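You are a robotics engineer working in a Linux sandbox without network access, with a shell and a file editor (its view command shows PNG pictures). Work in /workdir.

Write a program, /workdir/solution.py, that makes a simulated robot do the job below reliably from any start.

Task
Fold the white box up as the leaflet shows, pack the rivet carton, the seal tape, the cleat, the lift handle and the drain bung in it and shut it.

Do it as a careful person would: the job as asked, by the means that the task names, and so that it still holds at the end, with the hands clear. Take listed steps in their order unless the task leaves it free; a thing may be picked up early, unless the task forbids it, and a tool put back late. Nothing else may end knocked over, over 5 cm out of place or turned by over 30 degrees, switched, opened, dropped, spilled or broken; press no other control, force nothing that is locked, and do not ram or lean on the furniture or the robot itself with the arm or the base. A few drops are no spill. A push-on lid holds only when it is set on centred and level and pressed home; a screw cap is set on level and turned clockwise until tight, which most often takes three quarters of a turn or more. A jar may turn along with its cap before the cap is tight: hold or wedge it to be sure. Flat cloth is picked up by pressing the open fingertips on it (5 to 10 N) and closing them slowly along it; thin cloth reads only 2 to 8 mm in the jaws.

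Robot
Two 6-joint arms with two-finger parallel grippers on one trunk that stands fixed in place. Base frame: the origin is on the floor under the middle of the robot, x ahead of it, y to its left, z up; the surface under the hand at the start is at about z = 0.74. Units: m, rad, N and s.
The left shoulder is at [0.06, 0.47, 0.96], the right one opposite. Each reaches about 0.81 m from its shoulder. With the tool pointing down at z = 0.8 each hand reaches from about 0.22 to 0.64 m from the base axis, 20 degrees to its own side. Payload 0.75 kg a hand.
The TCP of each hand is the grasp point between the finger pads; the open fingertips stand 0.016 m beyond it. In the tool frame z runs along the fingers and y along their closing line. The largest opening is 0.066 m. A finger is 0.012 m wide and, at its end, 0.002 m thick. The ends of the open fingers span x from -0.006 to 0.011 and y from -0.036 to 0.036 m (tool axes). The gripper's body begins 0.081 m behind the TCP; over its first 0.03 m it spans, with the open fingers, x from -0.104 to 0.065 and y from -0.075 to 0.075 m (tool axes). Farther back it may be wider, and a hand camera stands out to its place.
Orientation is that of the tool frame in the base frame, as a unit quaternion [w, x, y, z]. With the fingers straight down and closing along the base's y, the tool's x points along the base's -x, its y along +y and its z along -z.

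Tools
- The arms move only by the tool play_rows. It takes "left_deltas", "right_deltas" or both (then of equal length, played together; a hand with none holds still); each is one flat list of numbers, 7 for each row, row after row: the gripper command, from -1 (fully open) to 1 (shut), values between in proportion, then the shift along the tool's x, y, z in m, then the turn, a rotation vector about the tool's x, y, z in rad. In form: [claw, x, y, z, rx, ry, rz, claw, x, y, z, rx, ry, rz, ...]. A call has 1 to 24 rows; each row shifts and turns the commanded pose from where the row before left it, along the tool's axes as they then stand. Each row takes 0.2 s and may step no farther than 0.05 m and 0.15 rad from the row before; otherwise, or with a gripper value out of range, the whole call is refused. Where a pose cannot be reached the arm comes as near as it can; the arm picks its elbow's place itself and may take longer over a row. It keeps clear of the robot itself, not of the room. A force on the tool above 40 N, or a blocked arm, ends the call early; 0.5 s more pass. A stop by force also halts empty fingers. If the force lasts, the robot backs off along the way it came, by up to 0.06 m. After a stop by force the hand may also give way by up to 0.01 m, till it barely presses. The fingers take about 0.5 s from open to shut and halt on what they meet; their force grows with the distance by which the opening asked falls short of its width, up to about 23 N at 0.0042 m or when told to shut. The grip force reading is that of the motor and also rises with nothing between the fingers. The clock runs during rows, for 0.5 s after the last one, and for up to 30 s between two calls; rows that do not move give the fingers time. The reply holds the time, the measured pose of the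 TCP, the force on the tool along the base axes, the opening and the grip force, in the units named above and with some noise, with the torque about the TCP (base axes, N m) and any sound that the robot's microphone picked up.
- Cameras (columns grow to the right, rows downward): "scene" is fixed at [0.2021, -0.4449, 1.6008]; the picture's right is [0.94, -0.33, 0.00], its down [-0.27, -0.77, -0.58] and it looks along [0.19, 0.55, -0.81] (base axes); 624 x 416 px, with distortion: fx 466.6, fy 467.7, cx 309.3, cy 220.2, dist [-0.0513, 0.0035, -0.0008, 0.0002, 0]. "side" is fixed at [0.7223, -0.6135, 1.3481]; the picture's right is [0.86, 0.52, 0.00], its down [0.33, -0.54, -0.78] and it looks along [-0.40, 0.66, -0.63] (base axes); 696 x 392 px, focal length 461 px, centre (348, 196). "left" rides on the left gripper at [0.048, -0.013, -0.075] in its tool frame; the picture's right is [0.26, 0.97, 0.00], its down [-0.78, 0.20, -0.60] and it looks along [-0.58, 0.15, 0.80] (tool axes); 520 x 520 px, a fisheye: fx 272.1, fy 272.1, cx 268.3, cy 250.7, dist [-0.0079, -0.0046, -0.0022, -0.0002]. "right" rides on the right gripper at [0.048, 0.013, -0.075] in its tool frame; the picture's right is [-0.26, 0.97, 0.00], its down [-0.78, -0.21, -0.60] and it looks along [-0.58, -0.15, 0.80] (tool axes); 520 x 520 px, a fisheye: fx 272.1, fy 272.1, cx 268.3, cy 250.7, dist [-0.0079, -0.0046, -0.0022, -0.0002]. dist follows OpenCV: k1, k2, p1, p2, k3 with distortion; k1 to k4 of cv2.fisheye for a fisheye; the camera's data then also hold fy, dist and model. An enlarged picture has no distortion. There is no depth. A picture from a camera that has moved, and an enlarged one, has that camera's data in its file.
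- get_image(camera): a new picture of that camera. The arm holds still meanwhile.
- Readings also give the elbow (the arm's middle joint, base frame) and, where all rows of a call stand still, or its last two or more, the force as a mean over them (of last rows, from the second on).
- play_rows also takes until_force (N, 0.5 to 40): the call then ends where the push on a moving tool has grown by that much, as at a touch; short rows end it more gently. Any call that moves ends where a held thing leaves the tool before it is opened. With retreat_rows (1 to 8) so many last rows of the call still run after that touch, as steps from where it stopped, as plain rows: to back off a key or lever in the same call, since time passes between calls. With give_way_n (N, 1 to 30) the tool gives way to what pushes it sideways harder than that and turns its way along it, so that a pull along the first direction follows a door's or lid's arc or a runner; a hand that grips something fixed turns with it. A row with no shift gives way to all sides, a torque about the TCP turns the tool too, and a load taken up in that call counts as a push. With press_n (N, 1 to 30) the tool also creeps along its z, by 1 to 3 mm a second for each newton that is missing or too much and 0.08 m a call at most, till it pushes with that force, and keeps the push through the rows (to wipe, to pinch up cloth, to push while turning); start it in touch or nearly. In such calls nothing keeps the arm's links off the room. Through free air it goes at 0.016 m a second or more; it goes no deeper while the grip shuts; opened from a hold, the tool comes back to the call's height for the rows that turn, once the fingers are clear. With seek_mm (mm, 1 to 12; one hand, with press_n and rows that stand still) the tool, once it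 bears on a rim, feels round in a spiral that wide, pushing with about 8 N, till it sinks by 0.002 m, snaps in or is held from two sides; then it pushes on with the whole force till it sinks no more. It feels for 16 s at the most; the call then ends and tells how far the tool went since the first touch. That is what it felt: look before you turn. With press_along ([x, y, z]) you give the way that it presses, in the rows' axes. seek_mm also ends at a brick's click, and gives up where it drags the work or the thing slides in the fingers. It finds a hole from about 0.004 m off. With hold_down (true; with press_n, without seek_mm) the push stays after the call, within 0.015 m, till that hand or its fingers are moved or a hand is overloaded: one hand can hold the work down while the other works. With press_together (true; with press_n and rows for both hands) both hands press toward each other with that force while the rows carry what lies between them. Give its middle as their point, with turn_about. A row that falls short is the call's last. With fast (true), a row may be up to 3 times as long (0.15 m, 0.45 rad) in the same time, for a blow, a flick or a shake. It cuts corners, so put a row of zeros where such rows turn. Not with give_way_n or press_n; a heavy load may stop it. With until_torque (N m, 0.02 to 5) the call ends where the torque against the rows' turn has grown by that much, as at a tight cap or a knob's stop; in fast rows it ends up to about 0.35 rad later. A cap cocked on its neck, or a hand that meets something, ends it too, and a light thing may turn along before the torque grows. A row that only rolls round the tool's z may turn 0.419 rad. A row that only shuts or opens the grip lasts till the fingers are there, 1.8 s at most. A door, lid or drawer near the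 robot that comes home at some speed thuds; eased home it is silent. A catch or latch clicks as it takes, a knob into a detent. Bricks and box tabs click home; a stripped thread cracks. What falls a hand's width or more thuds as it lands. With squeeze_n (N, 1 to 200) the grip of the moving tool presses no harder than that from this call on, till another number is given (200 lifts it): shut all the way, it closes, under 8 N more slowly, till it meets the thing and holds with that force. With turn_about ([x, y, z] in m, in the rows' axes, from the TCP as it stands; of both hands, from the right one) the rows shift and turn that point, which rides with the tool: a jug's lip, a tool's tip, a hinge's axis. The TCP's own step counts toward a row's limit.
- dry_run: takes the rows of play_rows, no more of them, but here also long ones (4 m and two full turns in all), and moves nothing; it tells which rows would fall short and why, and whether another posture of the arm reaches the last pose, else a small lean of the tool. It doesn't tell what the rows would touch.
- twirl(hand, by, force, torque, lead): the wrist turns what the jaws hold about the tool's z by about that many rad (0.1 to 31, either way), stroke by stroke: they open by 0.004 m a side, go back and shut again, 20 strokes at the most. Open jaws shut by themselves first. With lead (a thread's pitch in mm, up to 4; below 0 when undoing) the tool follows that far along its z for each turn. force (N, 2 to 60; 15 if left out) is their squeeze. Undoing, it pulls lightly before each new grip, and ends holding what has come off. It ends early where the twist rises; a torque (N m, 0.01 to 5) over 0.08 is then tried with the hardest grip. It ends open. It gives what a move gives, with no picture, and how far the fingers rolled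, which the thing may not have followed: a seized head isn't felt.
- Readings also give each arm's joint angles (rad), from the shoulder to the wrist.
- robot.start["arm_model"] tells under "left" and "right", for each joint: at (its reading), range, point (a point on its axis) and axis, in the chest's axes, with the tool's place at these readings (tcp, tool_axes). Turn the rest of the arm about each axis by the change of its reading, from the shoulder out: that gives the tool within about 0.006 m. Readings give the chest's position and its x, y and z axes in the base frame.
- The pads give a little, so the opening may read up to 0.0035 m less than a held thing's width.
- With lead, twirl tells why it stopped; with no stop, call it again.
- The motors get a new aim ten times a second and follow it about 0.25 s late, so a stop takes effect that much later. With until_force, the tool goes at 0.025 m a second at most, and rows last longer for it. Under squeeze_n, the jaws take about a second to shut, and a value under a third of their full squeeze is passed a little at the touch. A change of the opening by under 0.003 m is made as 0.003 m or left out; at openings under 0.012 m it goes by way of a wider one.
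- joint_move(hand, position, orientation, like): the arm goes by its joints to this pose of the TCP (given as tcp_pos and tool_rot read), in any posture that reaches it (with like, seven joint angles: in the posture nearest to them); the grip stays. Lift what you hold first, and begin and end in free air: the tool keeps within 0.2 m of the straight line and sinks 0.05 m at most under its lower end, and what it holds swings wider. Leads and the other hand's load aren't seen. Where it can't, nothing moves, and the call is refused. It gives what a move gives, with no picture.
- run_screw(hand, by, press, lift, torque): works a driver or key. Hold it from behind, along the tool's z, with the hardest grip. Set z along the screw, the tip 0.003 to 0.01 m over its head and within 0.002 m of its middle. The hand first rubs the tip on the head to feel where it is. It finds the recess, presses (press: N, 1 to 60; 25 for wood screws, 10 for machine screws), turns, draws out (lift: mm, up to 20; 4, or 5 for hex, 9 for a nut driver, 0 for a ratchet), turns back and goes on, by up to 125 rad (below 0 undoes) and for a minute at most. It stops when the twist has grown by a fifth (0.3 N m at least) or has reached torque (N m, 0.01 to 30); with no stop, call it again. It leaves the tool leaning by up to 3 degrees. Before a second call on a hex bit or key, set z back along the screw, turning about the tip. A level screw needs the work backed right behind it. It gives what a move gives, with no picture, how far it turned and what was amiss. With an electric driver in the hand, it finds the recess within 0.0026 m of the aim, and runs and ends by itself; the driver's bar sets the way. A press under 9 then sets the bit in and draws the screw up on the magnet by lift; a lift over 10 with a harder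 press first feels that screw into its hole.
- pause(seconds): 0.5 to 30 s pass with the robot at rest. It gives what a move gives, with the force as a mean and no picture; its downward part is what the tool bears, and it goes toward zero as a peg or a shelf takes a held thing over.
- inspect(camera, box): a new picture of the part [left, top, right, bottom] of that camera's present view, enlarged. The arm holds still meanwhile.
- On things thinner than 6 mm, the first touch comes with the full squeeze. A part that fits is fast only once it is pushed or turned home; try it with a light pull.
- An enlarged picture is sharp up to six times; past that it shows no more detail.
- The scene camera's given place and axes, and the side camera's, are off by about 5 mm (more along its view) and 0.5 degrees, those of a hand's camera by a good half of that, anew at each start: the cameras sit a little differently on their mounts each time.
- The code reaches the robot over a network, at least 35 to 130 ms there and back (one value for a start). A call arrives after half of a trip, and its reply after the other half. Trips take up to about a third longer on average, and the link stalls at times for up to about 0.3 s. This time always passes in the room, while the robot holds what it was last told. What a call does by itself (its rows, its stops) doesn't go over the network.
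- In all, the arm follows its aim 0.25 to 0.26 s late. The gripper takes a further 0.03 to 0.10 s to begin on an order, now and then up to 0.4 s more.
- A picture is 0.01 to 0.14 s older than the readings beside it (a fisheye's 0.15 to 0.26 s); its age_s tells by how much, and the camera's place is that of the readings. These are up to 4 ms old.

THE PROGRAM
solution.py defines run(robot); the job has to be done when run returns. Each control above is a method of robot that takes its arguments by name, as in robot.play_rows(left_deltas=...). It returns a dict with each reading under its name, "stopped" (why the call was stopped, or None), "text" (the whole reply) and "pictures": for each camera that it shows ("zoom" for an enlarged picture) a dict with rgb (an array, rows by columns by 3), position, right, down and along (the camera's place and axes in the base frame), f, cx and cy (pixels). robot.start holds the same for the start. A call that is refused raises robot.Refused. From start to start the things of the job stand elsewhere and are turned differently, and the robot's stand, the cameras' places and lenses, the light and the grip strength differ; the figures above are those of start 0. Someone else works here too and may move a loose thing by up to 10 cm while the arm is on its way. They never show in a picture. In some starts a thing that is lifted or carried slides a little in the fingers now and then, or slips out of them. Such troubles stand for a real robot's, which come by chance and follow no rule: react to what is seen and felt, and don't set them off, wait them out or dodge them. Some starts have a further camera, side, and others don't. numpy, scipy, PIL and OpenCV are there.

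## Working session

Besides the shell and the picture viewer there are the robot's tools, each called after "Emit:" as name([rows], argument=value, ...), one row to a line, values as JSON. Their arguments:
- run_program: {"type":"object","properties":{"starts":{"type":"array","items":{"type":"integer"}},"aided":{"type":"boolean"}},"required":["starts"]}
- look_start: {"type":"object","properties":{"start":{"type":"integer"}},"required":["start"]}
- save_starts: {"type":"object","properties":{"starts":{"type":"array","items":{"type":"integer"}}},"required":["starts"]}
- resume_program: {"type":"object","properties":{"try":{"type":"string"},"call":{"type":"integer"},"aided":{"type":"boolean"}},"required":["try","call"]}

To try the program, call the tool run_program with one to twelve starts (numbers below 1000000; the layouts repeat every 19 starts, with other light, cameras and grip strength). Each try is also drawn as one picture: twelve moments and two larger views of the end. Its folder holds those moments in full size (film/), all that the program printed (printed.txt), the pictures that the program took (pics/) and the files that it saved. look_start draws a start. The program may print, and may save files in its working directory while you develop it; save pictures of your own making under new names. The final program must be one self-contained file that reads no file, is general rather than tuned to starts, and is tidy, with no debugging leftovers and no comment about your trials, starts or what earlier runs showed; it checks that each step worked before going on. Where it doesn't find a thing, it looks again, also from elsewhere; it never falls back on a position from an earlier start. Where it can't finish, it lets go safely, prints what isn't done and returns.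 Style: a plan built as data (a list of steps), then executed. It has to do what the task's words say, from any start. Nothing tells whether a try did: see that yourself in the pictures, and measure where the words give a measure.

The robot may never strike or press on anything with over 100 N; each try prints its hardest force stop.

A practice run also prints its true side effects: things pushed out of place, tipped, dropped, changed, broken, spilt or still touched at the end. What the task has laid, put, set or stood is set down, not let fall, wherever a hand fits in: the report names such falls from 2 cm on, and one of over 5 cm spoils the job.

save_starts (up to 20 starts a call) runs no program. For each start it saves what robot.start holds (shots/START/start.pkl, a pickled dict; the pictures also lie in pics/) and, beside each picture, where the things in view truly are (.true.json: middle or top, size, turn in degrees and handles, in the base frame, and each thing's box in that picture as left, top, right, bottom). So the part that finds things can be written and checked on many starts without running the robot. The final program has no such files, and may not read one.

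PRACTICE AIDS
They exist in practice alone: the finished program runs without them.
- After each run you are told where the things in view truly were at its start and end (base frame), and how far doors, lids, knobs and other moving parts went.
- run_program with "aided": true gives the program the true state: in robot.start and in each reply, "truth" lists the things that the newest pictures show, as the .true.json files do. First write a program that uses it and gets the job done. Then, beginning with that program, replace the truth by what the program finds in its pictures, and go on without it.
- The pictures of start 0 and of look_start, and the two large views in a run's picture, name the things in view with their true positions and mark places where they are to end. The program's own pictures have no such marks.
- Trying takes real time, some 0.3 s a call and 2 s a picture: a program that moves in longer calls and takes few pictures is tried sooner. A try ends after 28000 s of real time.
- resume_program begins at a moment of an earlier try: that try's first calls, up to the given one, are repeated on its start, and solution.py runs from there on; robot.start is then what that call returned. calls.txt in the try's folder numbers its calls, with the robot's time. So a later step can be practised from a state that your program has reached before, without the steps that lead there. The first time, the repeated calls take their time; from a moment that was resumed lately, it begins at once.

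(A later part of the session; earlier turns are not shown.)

```bash
cd /workdir && python3 - <<'E'
import re
s=open('dev/base.py').read()
a=s.index("\n    def rays(self, px):"); b=s.index("\n\ndef sample(")
s=s[:a]+s[b:]
if not s.startswith('"""'):
    s='''"""Fold a flat mailer box up, pack five things in it and shut it, with two arms.

The job is the list PLAN near the end. A model of the box (its place and the angle of every crease) is fitted to the
pictures before and after each step; the hands' paths are worked out from that model and checked against it.
"""
'''+s
open('dev/base.py','w').write(s)
E
python3 dev/final.py; sed -n 140,155p solution.py; sed -n 610,1130p solution.py
```

```text
undefined set()
unused []
2145 lines; longest 133
                x, y = np.clip(xy[..., 0], -1.5, 1.5), np.clip(xy[..., 1], -1.5, 1.5)
                r2 = x * x + y * y
                g = 1 + r2 * (k1 + r2 * (k2 + r2 * k3))
                xy = np.stack([x * g + 2 * p1 * x * y + p2 * (r2 + 2 * x * x),
                               y * g + p1 * (r2 + 2 * y * y) + 2 * p2 * x * y], -1)
        return xy * self.f + self.c - 0.5

    def project(self, p):
        return self.lens((np.asarray(p, float) - self.t[:3, 3]) @ self.t[:3, :3])


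def sample(img, px, border=0.0):
    px = np.clip(np.asarray(px, np.float32), -50, 5000)
    flat = px.reshape(-1, px.shape[-2], 2)
    out = cv2.remap(img, flat[..., 0], flat[..., 1], cv2.INTER_LINEAR, borderValue=border)
    return out.reshape(px.shape[:-1] + img.shape[2:])
            *parts, places = np.split(y, cuts)
            self.x, self.places = dict(zip(self.x, parts)), places.reshape(-1, 3).tolist()
            boxes = [Box(*p).t for p in self.places]
            return np.concatenate([root @ difference(boxes[k] @ rel, self.camera(name, q, given))
                                   for name, q, given, k, rel, root in self.sightings] + [y[:len(sigma)] / sigma])

        y = np.concatenate(list(self.x.values()) + self.places)
        misfit(least_squares(misfit, y, loss="soft_l1", f_scale=2, x_scale=0.01, max_nfev=25, ftol=1e-4).x)
        return Box(*self.places[-1]), used


def locate(box, views, shift, loose):
    """Fit the box to pictures; it may be off by shift (m), and the creases in loose anywhere in their ranges."""
    firm = np.flatnonzero(~CARRIED[EDGE_PANEL][:, [INDEX[name] for name in loose]].any(1))
    seek_place(box, views, shift, min(7 * shift, 0.6), firm)
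    if shift > 0.04:
        seek_place(box, views, 0.02, 0.14, firm)
    settled = list(box.locked)
    if "lid" in loose:
        seek_lid(box, views)
        settled += ["back", "lid"]
    for name, (low, high) in loose.items():
        if name not in settled:
            seek_crease(box, views, name, low, high)
    creases = np.radians([0] + [0 if name in settled else 5 if name in loose else 2 for name in NAMES[1:]])
    refine(box, views, (7, 5, 4, 3, 2, 2), [0.004, 0.004, 0, 0, 0, 0.025], creases, [0.0005] * 3 + [0.002] * 3)
    return sum(v.matched.astype(int) for v in views), sum(v.sought.astype(int) for v in views)


# ---------------------------------------------------------------- room for the arms
DECK_FRONT, DECK_BOTTOM, DECK_TOP = 0.18, 0.77, 0.833


def along_edges(corners, pairs, step):
    return np.vstack([np.linspace(corners[i], corners[k], 2 + int(np.linalg.norm(corners[i] - corners[k]) / step))
                      for i, k in pairs])


def frustum(a, b):
    """Points on the edges between two level rectangles, each x, x, y, y, z in mm."""
    corners = np.array([(r[i], r[k], r[4]) for r in (a, b) for i, k in ((0, 2), (1, 2), (1, 3), (0, 3))]) / 1000
    pairs = [(k + n, (k + 1) % 4 + n) for k in range(4) for n in (0, 4)] + [(k, k + 4) for k in range(4)]
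    return np.unique(along_edges(corners, pairs, 0.022), axis=0)


FINGER = np.vstack([frustum((-3, 9, 0, 2.5, 16), (-24, 22, 2, 26, -45)),
                    frustum((-26, 26, 0, 27, -55), (-26, 26, 0, 27, -76))])
HOUSING = np.vstack([frustum((-22, 22, -75, 75, -81), (-22, 22, -75, 75, -101)),
                     frustum((-104, -45, -22, 22, -96), (-122, -45, -22, 22, -150)),
                     frustum((42, 66, -23, -3, -72), (42, 66, -23, -3, -93))])


def body(hand, q, gap):
    """Balls (x, y, z, radius) that outline an arm and its hand, the fingers first."""
    t, joints, _ = chain(hand, q)
    finger = FINGER + [0, gap / 2, 0]
    points = np.vstack([finger, finger * [1, -1, 1], HOUSING * [1, SIDE[hand], 1]]) @ t[:3, :3].T + t[:3, 3]
    links = along_edges([joints[0], joints[2], joints[3], t[:3, 3] - 0.125 * t[:3, 2]], [(0, 1), (1, 2), (2, 3)], 0.035)
    return np.vstack([np.c_[points, np.zeros(len(points))], np.c_[links, np.full(len(links), 0.036)]])


def apart(a, b):
    return (cdist(a[:, :3], b[:, :3]) - a[:, 3:] - b[:, 3]).min()


def off_deck(balls):
    d = np.column_stack([balls[:, 0] - DECK_FRONT, np.maximum(DECK_BOTTOM - balls[:, 2], balls[:, 2] - DECK_TOP)])
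    return (np.linalg.norm(np.maximum(d, 0), axis=1) + np.minimum(d.max(1), 0) - balls[:, 3]).min()


def off_pedestal(hand, balls):
    """The spare room between a hand and the pedestal under its own shoulder."""
    p = balls[balls[:, 3] == 0]
    return (np.linalg.norm(p[:, :2] - shoulder(hand)[:2], axis=1) - np.interp(p[:, 2], [0.9, 0.92], [0.102, 0.092])).min()


def joint_room(q):
    """How far (scaled to m) the joints are from their ends, from a stretched elbow and from a straight wrist."""
    return 0.06 * min((q - LIMITS[:, 0]).min() - 0.08, (LIMITS[:, 1] - q).min() - 0.08, q[2] - 0.55, q[4] - 0.2)


def box_balls(box, step=0.03):
    """Points along the panels' rims and over the floor."""
    ts = box.frames()[0]
    flat = [along_edges(np.c_[poly, np.zeros(len(poly))], [(k - 1, k) for k in range(len(poly))], step) for poly in OUTLINES]
    flat[0] = table_grid((0, 0), 0.1, 0.2 / round(0.2 / step), 0).reshape(-1, 3) * [1, 0.75, 0]
    points = np.vstack([p @ t[:3, :3].T + t[:3, 3] for p, t in zip(flat, ts)])
    return np.c_[points, np.zeros(len(points))]


class Ground:
    """How high things stand on the table, cell by cell."""
    CENTRE, HALF, CELL = np.array([0.45, 0.05]), 0.7, 0.005

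    def __init__(self):
        self.fixed = np.zeros(self.grid.shape[:2], np.float32)
        self.height, self.free = self.fixed, self.fixed + 1

    @property
    def grid(self):
        return table_grid(self.CENTRE, self.HALF, self.CELL, TABLE)

    def under(self, thing, margin):
        return (np.abs((self.grid - thing.t[:3, 3]) @ thing.t[:3, :3]) < thing.size / 2 + margin).all(-1)

    def survey(self, overhead, box, things):
        """Note what else stands on the table. What is wide counts as rising away from the robot, like a leaflet's stand."""
        grid = self.grid
        flat = ((grid - box.t[:3, 3]) @ box.t[:3, :2]).reshape(-1, 2)
        blank = np.any([in_polygon(flat, poly) for poly in OUTLINES], 0).reshape(grid.shape[:2])
        free = (overhead.share("wood", grid, 1.0) > 0.45) | ndimage.binary_dilation(blank, iterations=4)
        x, y = grid[0, :, 0], grid[:, 0, 1]
        off_table = np.cumsum((y > box.t[1, 3]) & (free[:, (x > 0.26) & (x < 0.44)].mean(1) < 0.6)) > 0
        free |= ndimage.binary_dilation(off_table, iterations=3)[:, None] | (x < 0.25)
        for thing in things:
            free |= self.under(thing, 0.01)
        wide = ndimage.binary_opening(~free, np.ones((13, 13)))
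        self.fixed = np.where(wide, np.minimum(1.4 * self.CELL * np.cumsum(wide, 1), 0.27),
                              0.038 * ndimage.binary_opening(~free & ~wide, np.ones((3, 3)))).astype(np.float32)
        self.mark(things)

    def mark(self, things):
        height = np.max([self.fixed] + [np.float32(thing.size[2]) * self.under(thing, 0) for thing in things], 0)
        outside, nearest = ndimage.distance_transform_edt(height == 0, return_indices=True)
        self.free = np.float32(self.CELL * np.where(height == 0, outside - 0.5, 0.5 - ndimage.distance_transform_edt(height)))
        self.height = height[tuple(nearest)]

    def room(self, balls):
        cells = (balls[:, :2] - self.CENTRE + self.HALF) / self.CELL
        beside, above = sample(self.free, cells, 1.0), balls[:, 2] - TABLE - sample(self.height, cells)
        return (np.maximum(beside, 0.6 * above) - balls[:, 3]).min()


TOUCHING = {"arm": -0.014, "deck": -0.010, "table": -0.002}


def rooms(ground, arms):
    """The spare room (m) of each kind for arms given as joints and opening."""
    balls = {h: body(h, *arms[h]) for h in arms}
    out = {"the other arm": apart(*balls.values()) - 0.016} if len(arms) > 1 else {}
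    for h, b in balls.items():
        out.update({h + " joints": joint_room(arms[h][0]), h + " deck": min(off_deck(b) - 0.012, off_pedestal(h, b)),
                    h + " table": b[2 * len(FINGER):, 2].min() - TABLE, h + " things": ground.room(b) - 0.003})
    return out


def tray_room(box, tool, gap, balls):
    """The spare room between an arm (its tool's pose and its balls) and the tray into which it reaches."""
    t, rest = inv(box.t) @ tool, balls[2 * len(FINGER):]
    tips, roots = (np.array([(x, s * (gap * 500 + y), z) for x in xs for s in (-1, 1)]) / 1000 @ t[:3, :3].T + t[:3, 3]
                   for xs, y, z in (((-3, 9), 2.5, 16), ((-24, 22), 26, -45)))
    p = np.vstack([tips, tips + (roots - tips) * (0.052 - tips[:, 2:]) / (roots - tips)[:, 2:]])
    return min(0.1 - np.abs(p[:, 0]).max(), 0.07 - np.abs(p[:, 1] - 0.002).max(),
               off_block(rest, box.t, [0, 0, 0], [0.107, 0.082, 0.056]),
               off_block(rest, box.frames()[0][INDEX["lid"]], [0, 0.195, 0], [0.1, 0.1, 0.045]))


def off_block(balls, t, middle, half):
    beyond = np.abs((balls[:, :3] - t[:3, 3]) @ t[:3, :3] - middle) - half
    return (np.linalg.norm(np.maximum(beyond, 0), axis=1) + np.minimum(beyond.max(1), 0) - balls[:, 3]).min()


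# ---------------------------------------------------------------- the things to pack and how they are seen
SEEN = 0.3


def ramp(x, zero, one):
    return np.clip((x - zero) / (one - zero), 0, 1).astype(np.float32)


def colours(view):
    """How much (0 to 1) each pixel is of each colour, judged against the table's wood."""
    r, g, b = np.log(cv2.GaussianBlur(view.rgb.astype(np.float32), (0, 0), 0.9) + 4).transpose(2, 0, 1)
    brown = (r - g > -0.08) & (r - g < 0.6) & (g - b > 0.12) & (g - b < 0.9) & (g > 3.8)
    if brown.sum() < 500:
        brown = g > 0
    brown &= r - b > np.percentile((r - b)[brown], 85) - 0.25
    red, blue, light = (c - np.median(c[brown]) for c in (r - g, b - g, g))
    cool, weight = blue - red, (brown & (np.abs(blue - red) < 0.2)).astype(np.float32)
    cool -= cv2.GaussianBlur(cool * weight, (0, 0), 16) / (cv2.GaussianBlur(weight, (0, 0), 16) + 0.05)
    return {"wood": ramp(np.abs(cool), 0.2, 0.1) * ramp(np.abs(red), 0.2, 0.12) * ramp(light, -1.1, -0.9),
            "blue": cv2.morphologyEx(ramp(cool, 0.75, 1.0) * ramp(light, -1.4, -1.0), cv2.MORPH_CLOSE, np.ones((13, 13))),
            "brass": cv2.morphologyEx(ramp(blue, -0.15, -0.45) * ramp(red, 0.45, 0.3), cv2.MORPH_CLOSE, np.ones((7, 7))),
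            "red": ramp(red, 0.25, 0.5), "cool": ramp(cool, 0.2, 0.45), "core": ramp(cool, 0.3, 0.15) * ramp(red, 0.45, 0.3),
            "steel": ramp(cool, 0.04, 0.2) * ramp(cool, 0.9, 0.7) * ramp(light, -0.8, -0.45),
            "grey": ramp(cool, 0.06, 0.22) * ramp(cool, 1.1, 0.9) * ramp(light, 0.1, -0.1),
            "dark": ramp(light - 0.8 * np.minimum(cool, 0.5), -0.45, -0.75) * ramp(cool, 1.1, 0.9) * ramp(cool, 0, 0.15)}


def clear_of_hand(view):
    """The pixels of a hand camera's picture that neither the open fingers nor the lens's rim cover."""
    mask, mount = np.zeros(view.rgb.shape[:2], np.uint8), view.mount
    cv2.circle(mask, view.c.astype(int), int(0.95 * view.f[0]), 1, -1)
    mask[int(view.c[1] + 0.7 * view.f[1]):] = 0
    for s in (-1, 1):
        corners = view.lens(((FINGER + [0, OPEN / 2, 0]) * [1, s, 1] - mount[:3, 3]) @ mount[:3, :3])
        cv2.fillConvexPoly(mask, cv2.convexHull(corners.astype(np.int32)), 0)
    return cv2.erode(mask, np.ones((9, 9))).astype(np.float32)


class Overhead:
    """Pictures from the hands, merged as if taken from straight above."""

    def __init__(self, views):
        self.views = [(v, colours(v), clear_of_hand(v)) for v in views]

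    def share(self, colour, grid, unseen=0.0):
        """How much of that colour lies at each point; near and steep views count most."""
        seen, total = 0.02 * unseen, 0.02
        for view, shades, clear in self.views:
            ray, px = view.t[:3, 3] - grid, view.project(grid)
            weight = (sample(clear, px) * ray[..., 2] ** 4 / (ray ** 2).sum(-1) ** 3).astype(np.float32)
            seen, total = seen + weight * sample(shades[colour], px), total + weight
        return seen / total


class Thing:
    """A thing to pack. In mm: its size; its parts (colour, height, then x, length and width, or for a round thing
    radius, thickness and side); its grip (x, height, width); its place in the box. Then how hard (N) it may be held."""

    def __init__(self, name, size, parts, grip, slot, squeeze):
        self.name, self.parts, self.squeeze, self.t, self.fell = name, parts, squeeze, None, False
        self.size, self.grip, self.slot = (np.array(a) / 1000 for a in (size, grip, slot))

    @property
    def round(self):
        return self.size[0] == self.size[1]

    @property
    def sure(self):
        """How well it must be seen from close by: much else on the table is grey, and what fell may lie on its side."""
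        return SEEN if self.parts[0][0] in ("blue", "red") else 0.42 if self.fell else 0.5

    def width(self, turn):
        return self.size[0] if turn % 180 == 90 else self.grip[2]

    def grips(self):
        """The ways (turn, lean, skew) to take it, the plainest first. A long thing swings into line in skew jaws."""
        long = self.size[0] > 0.06
        turns = range(0, 360, 15 if self.round else 180 if long else 90)
        ways = itertools.product(turns, range(-56, 57, 8), (-50, -25, 0, 25, 50) if long else [0])
        return sorted(ways, key=lambda way: abs(way[1]) + 2 * abs(way[2]) + 2000 * self.width(way[0]))

    def align(self, t):
        """Of the turns in which it looks the same, take the one nearest to t; tells whether it lies about there."""
        turns = np.radians(np.arange(0, 360, 1 if self.round else 360 if self.grip[0] else 180))
        self.t = max((self.t @ pose((0, 0, 0), rz(a)) for a in turns), key=lambda option: option[:3, 0] @ t[:3, 0])
        return np.linalg.norm(difference(self.t, t) * [1, 1, 1, 0, 0, 0.08]) < 0.01

    def masks(self, yaw, cell):
        """Weights on each of its parts, and on a band round them all."""
        x, y, _ = (table_grid((0, 0), round(0.064 / cell) * cell, cell, 0) @ rz(yaw) * 1000).transpose(2, 0, 1)
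        if self.round:
            outs = [np.maximum(np.abs(np.hypot(x, y) - radius) - thick / 2, radius / 2 - x * way[0] - y * way[1])
                    for _, _, radius, thick, way in self.parts]
        else:
            outs = [np.maximum(np.abs(x - at) - length / 2, np.abs(y) - width / 2) for _, _, at, length, width in self.parts]
        out = np.min(outs, 0)
        return [m / m.sum() for m in [ramp(o, 1, -1) for o in outs] + [ramp(out, 2, 6) * ramp(out, 14, 9)]]

    def seek(self, overhead, centre, half, cell, yaws):
        """How well (0 to 1) the thing is seen at its likeliest place near centre, and that place."""
        k = round(0.064 / cell)
        grid = table_grid(centre, round(half / cell + k) * cell, cell, TABLE)
        keys = [part[:2] for part in self.parts]
        layers = {key: overhead.share(key[0], grid + UP * key[1] / 1000) for key in set(keys)}
        table = np.maximum(*(overhead.share("wood", grid + UP * height) for height in (0.002, 0.018)))
        best = (-1, None)
        for yaw in yaws:
            *on, beside = (np.maximum(cv2.matchTemplate(layer, mask, cv2.TM_CCORR), 0)
                           for layer, mask in zip([*map(layers.get, keys), table], self.masks(yaw, cell)))
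            _, score, _, (i, j) = cv2.minMaxLoc(np.prod(on, 0) ** (1 / len(on)) * beside ** 1.5)
            if score > best[0]:
                best = score, grid[j + k, i + k], yaw
        return best

    def find(self, overhead, centre, half):
        _, p, yaw = self.seek(overhead, centre, half, 0.002, np.radians(np.arange(0, 360, 6)))
        score, p, yaw = self.seek(overhead, p, 0.006, 0.001, yaw + np.radians(np.arange(-8, 9)))
        return score, pose(p, rz(yaw))


THINGS = [
    ("rivet carton", (56, 38, 20), [("blue", 11, 0, 60, 41), ("cool", 11, -15, 30, 41), ("cool", 11, 15, 30, 41),
                                    ("cool", 1, 0, 54, 37), ("cool", 20, 0, 54, 37)], (0, 12, 38), (29, 0), 7),
    ("seal tape", (50, 50, 19), [(*part, way) for part in (("grey", 14, 19, 12), ("core", 19, 0, 18))
                                 for way in ((1, 0), (0, 1), (-1, 0), (0, -1))], (0, 12, 50), (-24, -23), 12),
    ("cleat", (86, 18, 19), [("dark", 14, x, 28, 12) for x in (-29, 0, 29)], (0, 15, 12), (-63, 0), 20),
    ("lift handle", (94, 22, 22), [("steel", 18, -18, 36, 7), ("steel", 18, 18, 36, 7),
                                   ("steel", 2, -40, 13, 21), ("steel", 2, 40, 13, 21)], (0, 18, 8), (67, 0), 20),
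    ("drain bung", (54, 38, 20), [("red", 10, -14, 24, 20), ("brass", 9, 23, 7, 36), ("brass", 9, 10, 20, 5)],
     (-10, 10, 20), (-21, 32), 15),
]


# ---------------------------------------------------------------- moving the soft arms
TIP = pose([0.003, 0.0, 0.016], np.eye(3))
FRICTION = np.array([0.005, 0.0125, 0.007, 0.0015, 0.001, 0.0045])
COMPLIANCE = 1 / np.array([250.0, 265.0, 227.0, 40.0, 40.0, 20.0])
OPEN = 0.066


def sag(hand, q):
    """How far the arm's own weight pulls each joint from its aim."""
    t, p, a = chain(hand, q)
    upper, fore, along, across = (np.cross(v, -UP) @ a.T for v in (p[2] - p[1], p[3] - p[2], t[:3, 2], t[:3, 0]))
    outer = fore + 0.06 * along
    return np.array([0, 42.6 * upper[1] + 38.1 * outer[1], 26.6 * outer[2], 11.6 * along[3] - 2.1 * across[3],
                     8.8 * along[4] - 0.9 * across[4], 0]) / 1000


def aim(z, y=None, x=None):
    """Tool axes with the fingers along z and the closing line (or the camera's side) towards y (or x)."""
    z = unit(z)
    x = unit(np.cross(y, z)) if x is None else unit(x - z * (z @ x))
    return np.column_stack([x, np.cross(z, x), z])


class Goal:
    """Where the fingertips are to be, how far open, and with what force they push on the work."""

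    def __init__(self, p, r, gap=None, push=(0, 0, 0)):
        self.p, self.r, self.gap, self.push = np.array(p, float), np.array(r), gap, np.array(push, float)

    def but(self, by=(0, 0, 0), **new):
        return Goal(**{"p": self.p + by, "r": self.r, "gap": self.gap, "push": self.push, **new})

    def towards(self, other, s):
        return Goal(self.p + s * (other.p - self.p), self.r @ rotm(s * rotv(self.r.T @ other.r)),
                    self.gap + s * (other.gap - self.gap), self.push + s * (other.push - self.push))


class Trouble(Exception):
    """A step did not work."""


def require(condition, otherwise):
    if not condition:
        raise Trouble(otherwise)


class Rig:
    """The robot with its calibration: takes true fingertip goals, gives true poses and pictures."""

    def __init__(self, robot):
        self.robot, self.reply = robot, robot.start
        self.cal, self.ground = Calibration(robot.start), Ground()
        self.lenses = {name: Camera(pic) for name, pic in robot.start["pictures"].items()}
        self.aims, self.goal, self.slide = {}, {}, {}
        self.clicks, self.lost_at = 0, None
        self.trim = {h: np.zeros(3) for h in HANDS}
        for h in HANDS:
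            q = self.joints(h)
            self.aims[h], self.goal[h], self.slide[h] = fk(h, q - sag(h, q)), self.here(h), np.zeros(6)
            if np.linalg.norm(rotv(DOWN @ self.aims[h][:3, :3])) < 0.03:
                self.aims[h][:3, :3] = DOWN

    def joints(self, hand):
        return ik(hand, read_pose(self.reply, hand))

    def tip(self, hand):
        return self.cal.tool(hand, self.joints(hand)) @ TIP

    def gap(self, hand):
        return self.reply[hand + "_grip_width"]

    def here(self, hand):
        t = self.tip(hand)
        return Goal(t[:3, 3], t[:3, :3], self.goal[hand].gap if hand in self.goal else self.gap(hand))

    def miss(self, hand):
        return self.goal[hand].p - self.tip(hand)[:3, 3]

    def joints_for(self, hand, goal):
        return self.cal.joints(hand, pose(goal.p, goal.r) @ inv(TIP))

    def rooms(self, **goals):
        arms = {h: (self.joints_for(h, g), OPEN if g.gap is None else g.gap) for h, g in goals.items()}
        out = rooms(self.ground, arms)
        for h, goal in goals.items():
            if out[h + " joints"] < -0.015:
                out[h + " joints"] -= np.linalg.norm((self.cal.tool(h, arms[h][0]) @ TIP)[:3, 3] - goal.p)
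        return out

    def room(self, **paths):
        """The least spare room while the hands go through these goals together."""
        paths = {h: p if isinstance(p, list) else [p] for h, p in paths.items()}
        for h, path in paths.items():
            if np.abs(np.diff([self.joints_for(h, g) for g in path], axis=0)).max(initial=0) > 3:
                return -0.05
        return min(min(self.rooms(**{h: p[min(k, len(p) - 1)] for h, p in paths.items()}).values())
                   for k in range(max(map(len, paths.values()))))

    def row(self, hand, goal, last_q):
        """One row towards a goal, allowing for the joints' sag, friction and give."""
        q = self.joints_for(hand, goal.but(self.trim[hand]))
        self.slide[hand] = np.clip(self.slide[hand] + (q - last_q) / 0.003, -1, 1)
        load = COMPLIANCE * (goal.push @ jacobian(hand, q)[:3])
        step = inv(self.aims[hand]) @ fk(hand, q - sag(hand, q) + FRICTION * self.slide[hand] + load)
        shift, turn = step[:3, 3], rotv(step[:3, :3])
        shift, turn = shift / max(1, np.linalg.norm(shift) / 0.049), turn / max(1, np.linalg.norm(turn) / 0.149)
        self.aims[hand] = self.aims[hand] @ pose(shift, rotm(turn))
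        return [float(np.clip(1 - 2 * goal.gap / OPEN, -1, 1)), *shift.tolist(), *turn.tolist()], q

    def move(self, speed=0.1, rest=0, trims=None, squeeze=200, **paths):
        """Lead the hands through their goals together."""
        todo = self.stations({h: p if isinstance(p, list) else [p] for h, p in paths.items()}, speed)
        todo += todo[-1:] * rest
        q = {h: self.joints_for(h, self.goal[h].but(self.trim[h])) for h in paths}
        for h in paths:
            angles = np.array([q[h]] + [self.joints_for(h, station[h]) for station in todo])
            if np.abs(np.diff(angles, axis=0)).max() > 2:
                raise Trouble(f"the {h} wrist cannot turn that far")
        self.guard(todo)
        self.trim.update(trims or {})
        while todo:
            rows, done = {h + "_deltas": [] for h in paths}, min(len(todo), 24)
            for station, h in itertools.product(todo[:done], paths):
                row, q[h] = self.row(h, station[h], q[h])
                rows[h + "_deltas"] += row
            self.reply = self.robot.play_rows(squeeze_n=squeeze, **rows)
            self.clicks += self.reply["text"].count("click")
            stop = self.reply["stopped"] or "out of reach" in self.reply["text"] and "a hand could not reach"
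            if stop:
                self.aims = {h: fk(h, self.joints(h) - sag(h, self.joints(h))) for h in HANDS}
                self.goal.update({h: self.here(h) for h in paths})
                if "left the tool" not in stop:
                    raise Trouble(stop)
                self.lost_at = self.goal[next(iter(paths))].p
                done = int(re.search(r"row (\d+)|$", stop).group(1) or done)
            self.goal.update(todo[done - 1])
            todo = todo[done:]

    def past_deck(self, hand, goal):
        """The goal, moved ahead as far as it takes to clear the robot's deck."""
        return goal.but([max(-self.rooms(**{hand: goal})[hand + " deck"], 0), 0, 0])

    def way(self, hand, a, b):
        """Goals from a to b along which the joints turn evenly, and the height changes evenly."""
        qa, qb = self.joints_for(hand, a), self.joints_for(hand, b)
        n = 1 + int(max(np.linalg.norm(b.p - a.p) / 0.033, np.linalg.norm((qb - qa)[3:]) / 0.12))
        tips = [self.cal.tool(hand, qa + (qb - qa) * k / n) @ TIP for k in range(1, n)]
        return [Goal([*t[:2, 3], z], t[:3, :3], b.gap) for t, z in zip(tips, np.linspace(a.p[2], b.p[2], n + 1)[1:])] + [b]

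    def travel(self, hand, goal, clear, below=0.0, squeeze=200):
        """Go up, over what is in the way (the balls clear, by below more) and down to a goal in free air."""
        start, other = self.goal[hand].but(push=(0, 0, 0)), OTHER[hand]
        best = (-1, None)
        for height in TABLE + below + np.array([0.05, 0.09, 0.13, 0.18, 0.24]):
            a, b = (self.past_deck(hand, g.but(UP * max(height - g.p[2], 0))) for g in (start, goal))
            way = self.way(hand, a, b)
            room = min(self.room(**{hand: way[::2], other: self.goal[other]}), min(
                min(apart(body(hand, self.joints_for(hand, g), OPEN), clear) - 0.025, g.p[2] - TABLE - 0.03) - below
                for g in way[::2]))
            if room > best[0] + 0.002:
                best = room, [a] + way + [goal]
            if room > 0.004:
                break
        self.move(speed=0.2, rest=1, squeeze=squeeze, **{hand: best[1]})
        self.learn_trim(hand)

    def settle(self, hand, within=0.001, axes=(1, 1, 1), tries=4, squeeze=200):
        """Trim the aim till the free fingertips are at their goal."""
        for _ in range(tries):
            miss = self.miss(hand) * axes
            if np.linalg.norm(miss) < within:
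                return
            self.move(trims={hand: np.clip(self.trim[hand] + 0.7 * miss, -0.02, 0.02)}, squeeze=squeeze,
                      **{hand: self.goal[hand]})

    def learn_trim(self, hand):
        self.trim[hand] = self.trim[hand] + 0.4 * self.miss(hand)

    def learn_fingers(self, hand):
        """The fingertips rest on a surface of known height: that tells how long the fingers truly are."""
        if self.reply[hand + "_ft_force"][2] > 5:
            self.cal.fingers[hand][2, 3] += np.clip(self.miss(hand)[2], -0.004, 0.002) / self.goal[hand].r[2, 2]

    def creep(self, hand, goals):
        """Go through goals in a row, trimming the aim at each, while the joints keep sliding one way."""
        for k, goal in enumerate(goals):
            self.move(speed=0.03, trims={hand: self.trim[hand] + 0.5 * (k > 0) * self.miss(hand)}, **{hand: goal})

    def look(self, name, at=None, radius=None):
        """A calibrated picture, enlarged to a ball round a point if one is given."""
        q, lens = self.joints(name) if name in HANDS else None, self.lenses[name]
        t = self.cal.camera(name, q, lens.t)
        if at is None:
            pic = self.robot.get_image(camera=name)["pictures"][name]
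        else:
            size = np.array(lens.rgb.shape[1::-1])
            u = np.clip(lens.lens((at - t[:3, 3]) @ t[:3, :3]), 10, size - 10)
            k = lens.f[0] * radius / np.linalg.norm(at - t[:3, 3])
            part = np.r_[np.maximum(u - k, 0), np.minimum(u + k, size)]
            pic = self.robot.inspect(camera=name, box=[int(v) for v in part])["pictures"]["zoom"]
        return self.place(View(pic, name, q))

    def place(self, view):
        view.t, view.mount = self.cal.camera(view.name, view.q, self.lenses[view.name].t), self.cal.mount.get(view.name)
        return view

    def roomiest(self, options, enough=0.005):
        """The first of the options (paths by hand) that has room enough, else the one with most."""
        best = (-1, None)
        for paths in options:
            best = max(best, (self.room(**paths), paths), key=first)
            if best[0] > enough:
                break
        return best[1]

    def wait(self, seconds):
        for _ in range(int(np.ceil(seconds / 30))):
            self.reply = self.robot.pause(seconds=max(float(seconds / np.ceil(seconds / 30)), 0.5))

    def stations(self, paths, speed):
        """The hands' goals row by row; a hand whose list is shorter waits at its last."""
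        out = [{h: self.goal[h] for h in paths}]
        for k in range(max(map(len, paths.values()))):
            ends = {h: path[min(k, len(path) - 1)] for h, path in paths.items()}
            legs = {h: (out[-1][h], g.but(gap=out[-1][h].gap if g.gap is None else g.gap)) for h, g in ends.items()}
            n = int(np.ceil(max(max(np.linalg.norm(b.p - a.p) / (0.2 * speed), np.linalg.norm(b.push - a.push) / 6,
```

Emit:
run_program(starts=[304,305,306,307,308,309,310,311,312,313])

```text
start 304: the program ran to its end; ended at 944 s after 524 calls; force stops 0; side effects: none; picture: runs/101_start304/film.png
truly, at the start (base frame, m): white box middle [0.323, 0.141, 0.741], turned -16.0 degrees; rivet carton middle [0.587, -0.137, 0.75], turned -1.0 degrees; white box inside top [0.323, 0.143, 0.743], turned -16.0 degrees; seal tape middle [0.674, -0.138, 0.749], turned 147.0 degrees; cleat middle [0.443, -0.148, 0.749], turned -155.0 degrees; lift handle middle [0.492, -0.263, 0.75], turned 152.0 degrees; drain bung middle [0.324, -0.156, 0.75], turned 24.0 degrees; voltmeter middle [0.455, -0.345, 0.754], turned -86.0 degrees; lamp rocker middle [0.37, -0.33, 0.759], turned -87.0 degrees; cube relay middle [0.53, -0.355, 0.758], turned -85.0 degrees; lamp rocker middle [0.37, -0.386, 0.759], turned -94.0 degrees; power outlet barrel middle [0.455, -0.42, 0.76], turned -90.0 degrees; cube relay middle [0.53, -0.421, 0.758], turned -93.0 degrees; white box front wall middle [0.295, 0.044, 0.741], turned to -0.0 degrees (shut 90.0, open 0.0); lamp rocker middle [0.37, -0.442, 0.759], turned -88.0 degrees; white box wall top middle [0.287, 0.017, 0.741], turned to -0.0 degrees (shut 90.0, open 0.0)
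truly, at the end (base frame, m): white box middle [0.368, 0.067, 0.741], turned -9.0 degrees; rivet carton middle [0.399, 0.065, 0.753], turned 80.0 degrees; white box inside top [0.369, 0.069, 0.743], turned -9.0 degrees; seal tape middle [0.343, 0.048, 0.752], turned -140.0 degrees; cleat middle [0.307, 0.076, 0.752], turned -99.0 degrees; lift handle middle [0.433, 0.058, 0.753], turned 82.0 degrees; drain bung middle [0.351, 0.1, 0.753], turned 81.0 degrees; lamp rocker middle [0.37, -0.386, 0.759], turned -94.0 degrees; lamp rocker middle [0.37, -0.442, 0.759], turned -88.0 degrees; lamp rocker middle [0.37, -0.33, 0.759], turned -87.0 degrees; horn rocker middle [0.37, -0.498, 0.759], turned -92.0 degrees; power outlet barrel middle [0.455, -0.42, 0.76], turned -90.0 degrees; voltmeter middle [0.455, -0.345, 0.754], turned -86.0 degrees; main switch grip middle [0.455, -0.488, 0.756], turned -96.0 degrees; cube relay middle [0.53, -0.421, 0.758], turned -93.0 degrees; cube relay middle [0.53, -0.355, 0.758], turned -85.0 degrees
truly, parts that move: white box front wall turns from 90 (shut) to 0 (open) degrees: -0 at the start, -0.5 to 90.6 on the way, 89.4 at the end; white box wall top turns from 90 (shut) to 0 (open) degrees: -0 at the start, -0.1 to 97.3 on the way, 90.3 at the end; white box left lid wing turns from 90 (shut) to 0 (open) degrees: 0 at the start, 0 to 169.8 on the way, 94.1 at the end; white box lid flap turns from 90 (shut) to 0 (open) degrees: 0 at the start, -14 to 116.7 on the way, 86.2 at the end; white box back wall turns from 90 (shut) to 0 (open) degrees: -0 at the start, -1 to 90.5 on the way, 87.5 at the end; white box lid turns from 90 (shut) to 0 (open) degrees: 0 at the start, -6.8 to 93.4 on the way, 93.4 at the end; white box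 left back ear turns from 90 (shut) to 0 (open) degrees: 0 at the start, -36.3 to 155.1 on the way, 86.3 at the end; white box right back ear turns from 90 (shut) to 0 (open) degrees: 0 at the start, -22.8 to 153.2 on the way, 90.1 at the end
Done: find the blank and the things
Done: fold the far side up
Done: fold the near side up
Done: fold the near back ear in
Done: fold the far back ear in
Done: fold the far front ear in
Done: fold the near front ear in
Done: raise the front wall
Done: roll the inner wall over
Done: press the tabs home
Done: lift the lid off the table
Done: fold the far wing
Done: crease the far wing
Done: fold the near wing
Done: crease the near wing
Done: fold the flap
Done: bring the tray near the things
Done: pack the rivet carton
Done: pack the seal tape
Done: pack the cleat
Done: pack the lift handle
Done: pack the drain bung
Done: shut the lid
Done: take the hands away

start 305: the program ran to its end; ended at 1030 s after 578 calls; force stops 0; side effects: none; picture: runs/101_start305/film.png
truly, at the start (base frame, m): white box middle [0.31, 0.175, 0.741], turned -1.0 degrees; rivet carton middle [0.394, -0.08, 0.75], turned -134.0 degrees; white box inside top [0.31, 0.177, 0.743], turned -1.0 degrees; seal tape middle [0.524, -0.23, 0.749], turned -107.0 degrees; cleat middle [0.368, -0.257, 0.749], turned 150.0 degrees; lift handle middle [0.513, -0.061, 0.75], turned 115.0 degrees; drain bung middle [0.295, -0.109, 0.75], turned 32.0 degrees; lamp rocker middle [0.37, -0.33, 0.759], turned -87.0 degrees; white box front wall middle [0.308, 0.074, 0.741], turned to -0.0 degrees (shut 90.0, open 0.0); white box wall top middle [0.307, 0.046, 0.741], turned to -0.0 degrees (shut 90.0, open 0.0); white box inner wall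 middle [0.307, 0.019, 0.741], turned to -0.0 degrees (shut 90.0, open 0.0); white box right front ear middle [0.434, 0.071, 0.741], turned to -0.0 degrees (shut 90.0, open 0.0); voltmeter middle [0.455, -0.345, 0.754], turned -86.0 degrees; white box right side middle [0.436, 0.173, 0.741], turned to 0.0 degrees (shut 90.0, open 0.0); lamp rocker middle [0.37, -0.386, 0.759], turned -94.0 degrees; white box left front ear middle [0.182, 0.075, 0.741], turned to -0.0 degrees (shut 90.0, open 0.0)
truly, at the end (base frame, m): white box middle [0.341, 0.07, 0.741], turned -3.0 degrees; rivet carton middle [0.371, 0.07, 0.753], turned -92.0 degrees; white box inside top [0.341, 0.072, 0.743], turned -3.0 degrees; seal tape middle [0.319, 0.053, 0.752], turned 43.0 degrees; lift handle middle [0.41, 0.065, 0.753], turned 87.0 degrees; lamp rocker middle [0.37, -0.386, 0.759], turned -94.0 degrees; lamp rocker middle [0.37, -0.442, 0.759], turned -88.0 degrees; lamp rocker middle [0.37, -0.33, 0.759], turned -87.0 degrees; horn rocker middle [0.37, -0.498, 0.759], turned -92.0 degrees; power outlet barrel middle [0.455, -0.42, 0.76], turned -90.0 degrees; voltmeter middle [0.455, -0.345, 0.754], turned -86.0 degrees; main switch grip middle [0.455, -0.488, 0.756], turned -96.0 degrees; cube relay middle [0.53, -0.421, 0.758], turned -93.0 degrees; cube relay middle [0.53, -0.355, 0.758], turned -85.0 degrees; white box left back ear middle [0.271, 0.148, 0.766], turned to 89.3 degrees (shut 90.0, open 0.0); white box back wall middle [0.346, 0.148, 0.766], turned to 86.4 degrees (shut 90.0, open 0.0)
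truly, parts that move: white box front wall turns from 90 (shut) to 0 (open) degrees: -0 at the start, -0.2 to 90.5 on the way, 89.4 at the end; white box wall top turns from 90 (shut) to 0 (open) degrees: -0 at the start, -0.1 to 97.4 on the way, 89.4 at the end; white box inner wall turns from 90 (shut) to 0 (open) degrees: -0 at the start, -0 to 110.2 on the way, 89.7 at the end; white box right front ear turns from 90 (shut) to 0 (open) degrees: -0 at the start, -26.7 to 154.1 on the way, 89.6 at the end; white box right side turns from 90 (shut) to 0 (open) degrees: 0 at the start, 0 to 147.8 on the way, 89 at the end; white box left front ear turns from 90 (shut) to 0 (open) degrees: -0 at the start, -26.3 to 154.7 on the way, 89.6 at the end; white box lid flap turns from 90 (shut) to 0 (open) degrees: 0 at the start, -10.9 to 117.1 on the way, 92.1 at the end; white box lid turns from 90 (shut) to 0 (open) degrees: 0 at the start, -7.7 to 89.4 on the way, 82.6 at the end
Done: find the blank and the things
Done: fold the far side up
Done: fold the near side up
Done: fold the near back ear in
Done: fold the far back ear in
Done: fold the far front ear in (attempt 3)
Done: fold the near front ear in
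Done: raise the front wall
Done: roll the inner wall over
Done: press the tabs home
Done: lift the lid off the table
Done: fold the far wing (attempt 2)
Done: crease the far wing
Done: fold the near wing
Done: crease the near wing
Done: fold the flap
Done: bring the tray near the things
Done: pack the rivet carton
Done: pack the seal tape
Done: pack the cleat
Done: pack the lift handle
Done: pack the drain bung
Done: shut the lid (attempt 2)
Done: take the hands away

start 306: the program ran to its end; ended at 952 s after 515 calls; force stops 0; side effects: none; picture: runs/101_start306/film.png
truly, at the start (base frame, m): white box middle [0.385, 0.121, 0.741], turned -11.0 degrees; rivet carton middle [0.479, -0.115, 0.75], turned 160.0 degrees; white box inside top [0.386, 0.123, 0.743], turned -11.0 degrees; seal tape middle [0.472, -0.257, 0.749], turned -120.0 degrees; cleat middle [0.576, -0.063, 0.749], turned 158.0 degrees; lift handle middle [0.625, -0.219, 0.75], turned -1.0 degrees; drain bung middle [0.357, -0.17, 0.75], turned 26.0 degrees; lamp rocker middle [0.37, -0.33, 0.759], turned -87.0 degrees; lamp rocker middle [0.37, -0.386, 0.759], turned -94.0 degrees; voltmeter middle [0.455, -0.345, 0.754], turned -86.0 degrees; white box left side middle [0.261, 0.145, 0.741], turned to 0.0 degrees (shut 90.0, open 0.0); lamp rocker middle [0.37, -0.442, 0.759], turned -88.0 degrees; white box back wall middle [0.404, 0.221, 0.741], turned to -0.0 degrees (shut 90.0, open 0.0); power outlet barrel middle [0.455, -0.42, 0.76], turned -90.0 degrees; white box front wall middle [0.366, 0.022, 0.741], turned to -0.0 degrees (shut 90.0, open 0.0); white box left back ear middle [0.28, 0.244, 0.741], turned to 0.0 degrees (shut 90.0, open 0.0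)
truly, at the end (base frame, m): white box middle [0.354, 0.073, 0.741], turned -13.0 degrees; rivet carton middle [0.383, 0.068, 0.753], turned -103.0 degrees; white box inside top [0.355, 0.075, 0.743], turned -13.0 degrees; seal tape middle [0.328, 0.054, 0.752], turned -88.0 degrees; cleat middle [0.29, 0.088, 0.752], turned -103.0 degrees; lift handle middle [0.42, 0.058, 0.753], turned 77.0 degrees; drain bung middle [0.338, 0.106, 0.753], turned 77.0 degrees; lamp rocker middle [0.37, -0.386, 0.759], turned -94.0 degrees; lamp rocker middle [0.37, -0.442, 0.759], turned -88.0 degrees; lamp rocker middle [0.37, -0.33, 0.759], turned -87.0 degrees; horn rocker middle [0.37, -0.498, 0.759], turned -92.0 degrees; power outlet barrel middle [0.455, -0.42, 0.76], turned -90.0 degrees; voltmeter middle [0.455, -0.345, 0.754], turned -86.0 degrees; main switch grip middle [0.455, -0.488, 0.756], turned -96.0 degrees; cube relay middle [0.53, -0.421, 0.758], turned -93.0 degrees; cube relay middle [0.53, -0.355, 0.758], turned -85.0 degrees
truly, parts that move: white box left side turns from 90 (shut) to 0 (open) degrees: 0 at the start, 0 to 147 on the way, 89.7 at the end; white box back wall turns from 90 (shut) to 0 (open) degrees: -0 at the start, -1 to 90.5 on the way, 87.5 at the end; white box front wall turns from 90 (shut) to 0 (open) degrees: -0 at the start, -2.1 to 90.8 on the way, 89.4 at the end; white box left back ear turns from 90 (shut) to 0 (open) degrees: 0 at the start, -24.6 to 154.8 on the way, 86.1 at the end; white box left lid wing turns from 90 (shut) to 0 (open) degrees: 0 at the start, 0 to 165.9 on the way, 93.9 at the end; white box lid turns from 90 (shut) to 0 (open) degrees: 0 at the start, -6.7 to 93.7 on the way, 93.7 at the end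; white box right back ear turns from 90 (shut) to 0 (open) degrees: 0 at the start, -26.9 to 154.8 on the way, 90.1 at the end; white box right side turns from 90 (shut) to 0 (open) degrees: 0 at the start, 0 to 147.7 on the way, 89.8 at the end
Done: find the blank and the things
Done: fold the far side up
Done: fold the near side up
Done: fold the near back ear in
Done: fold the far back ear in
Done: fold the far front ear in
Done: fold the near front ear in
Done: raise the front wall
Done: roll the inner wall over
Done: press the tabs home
Done: lift the lid off the table
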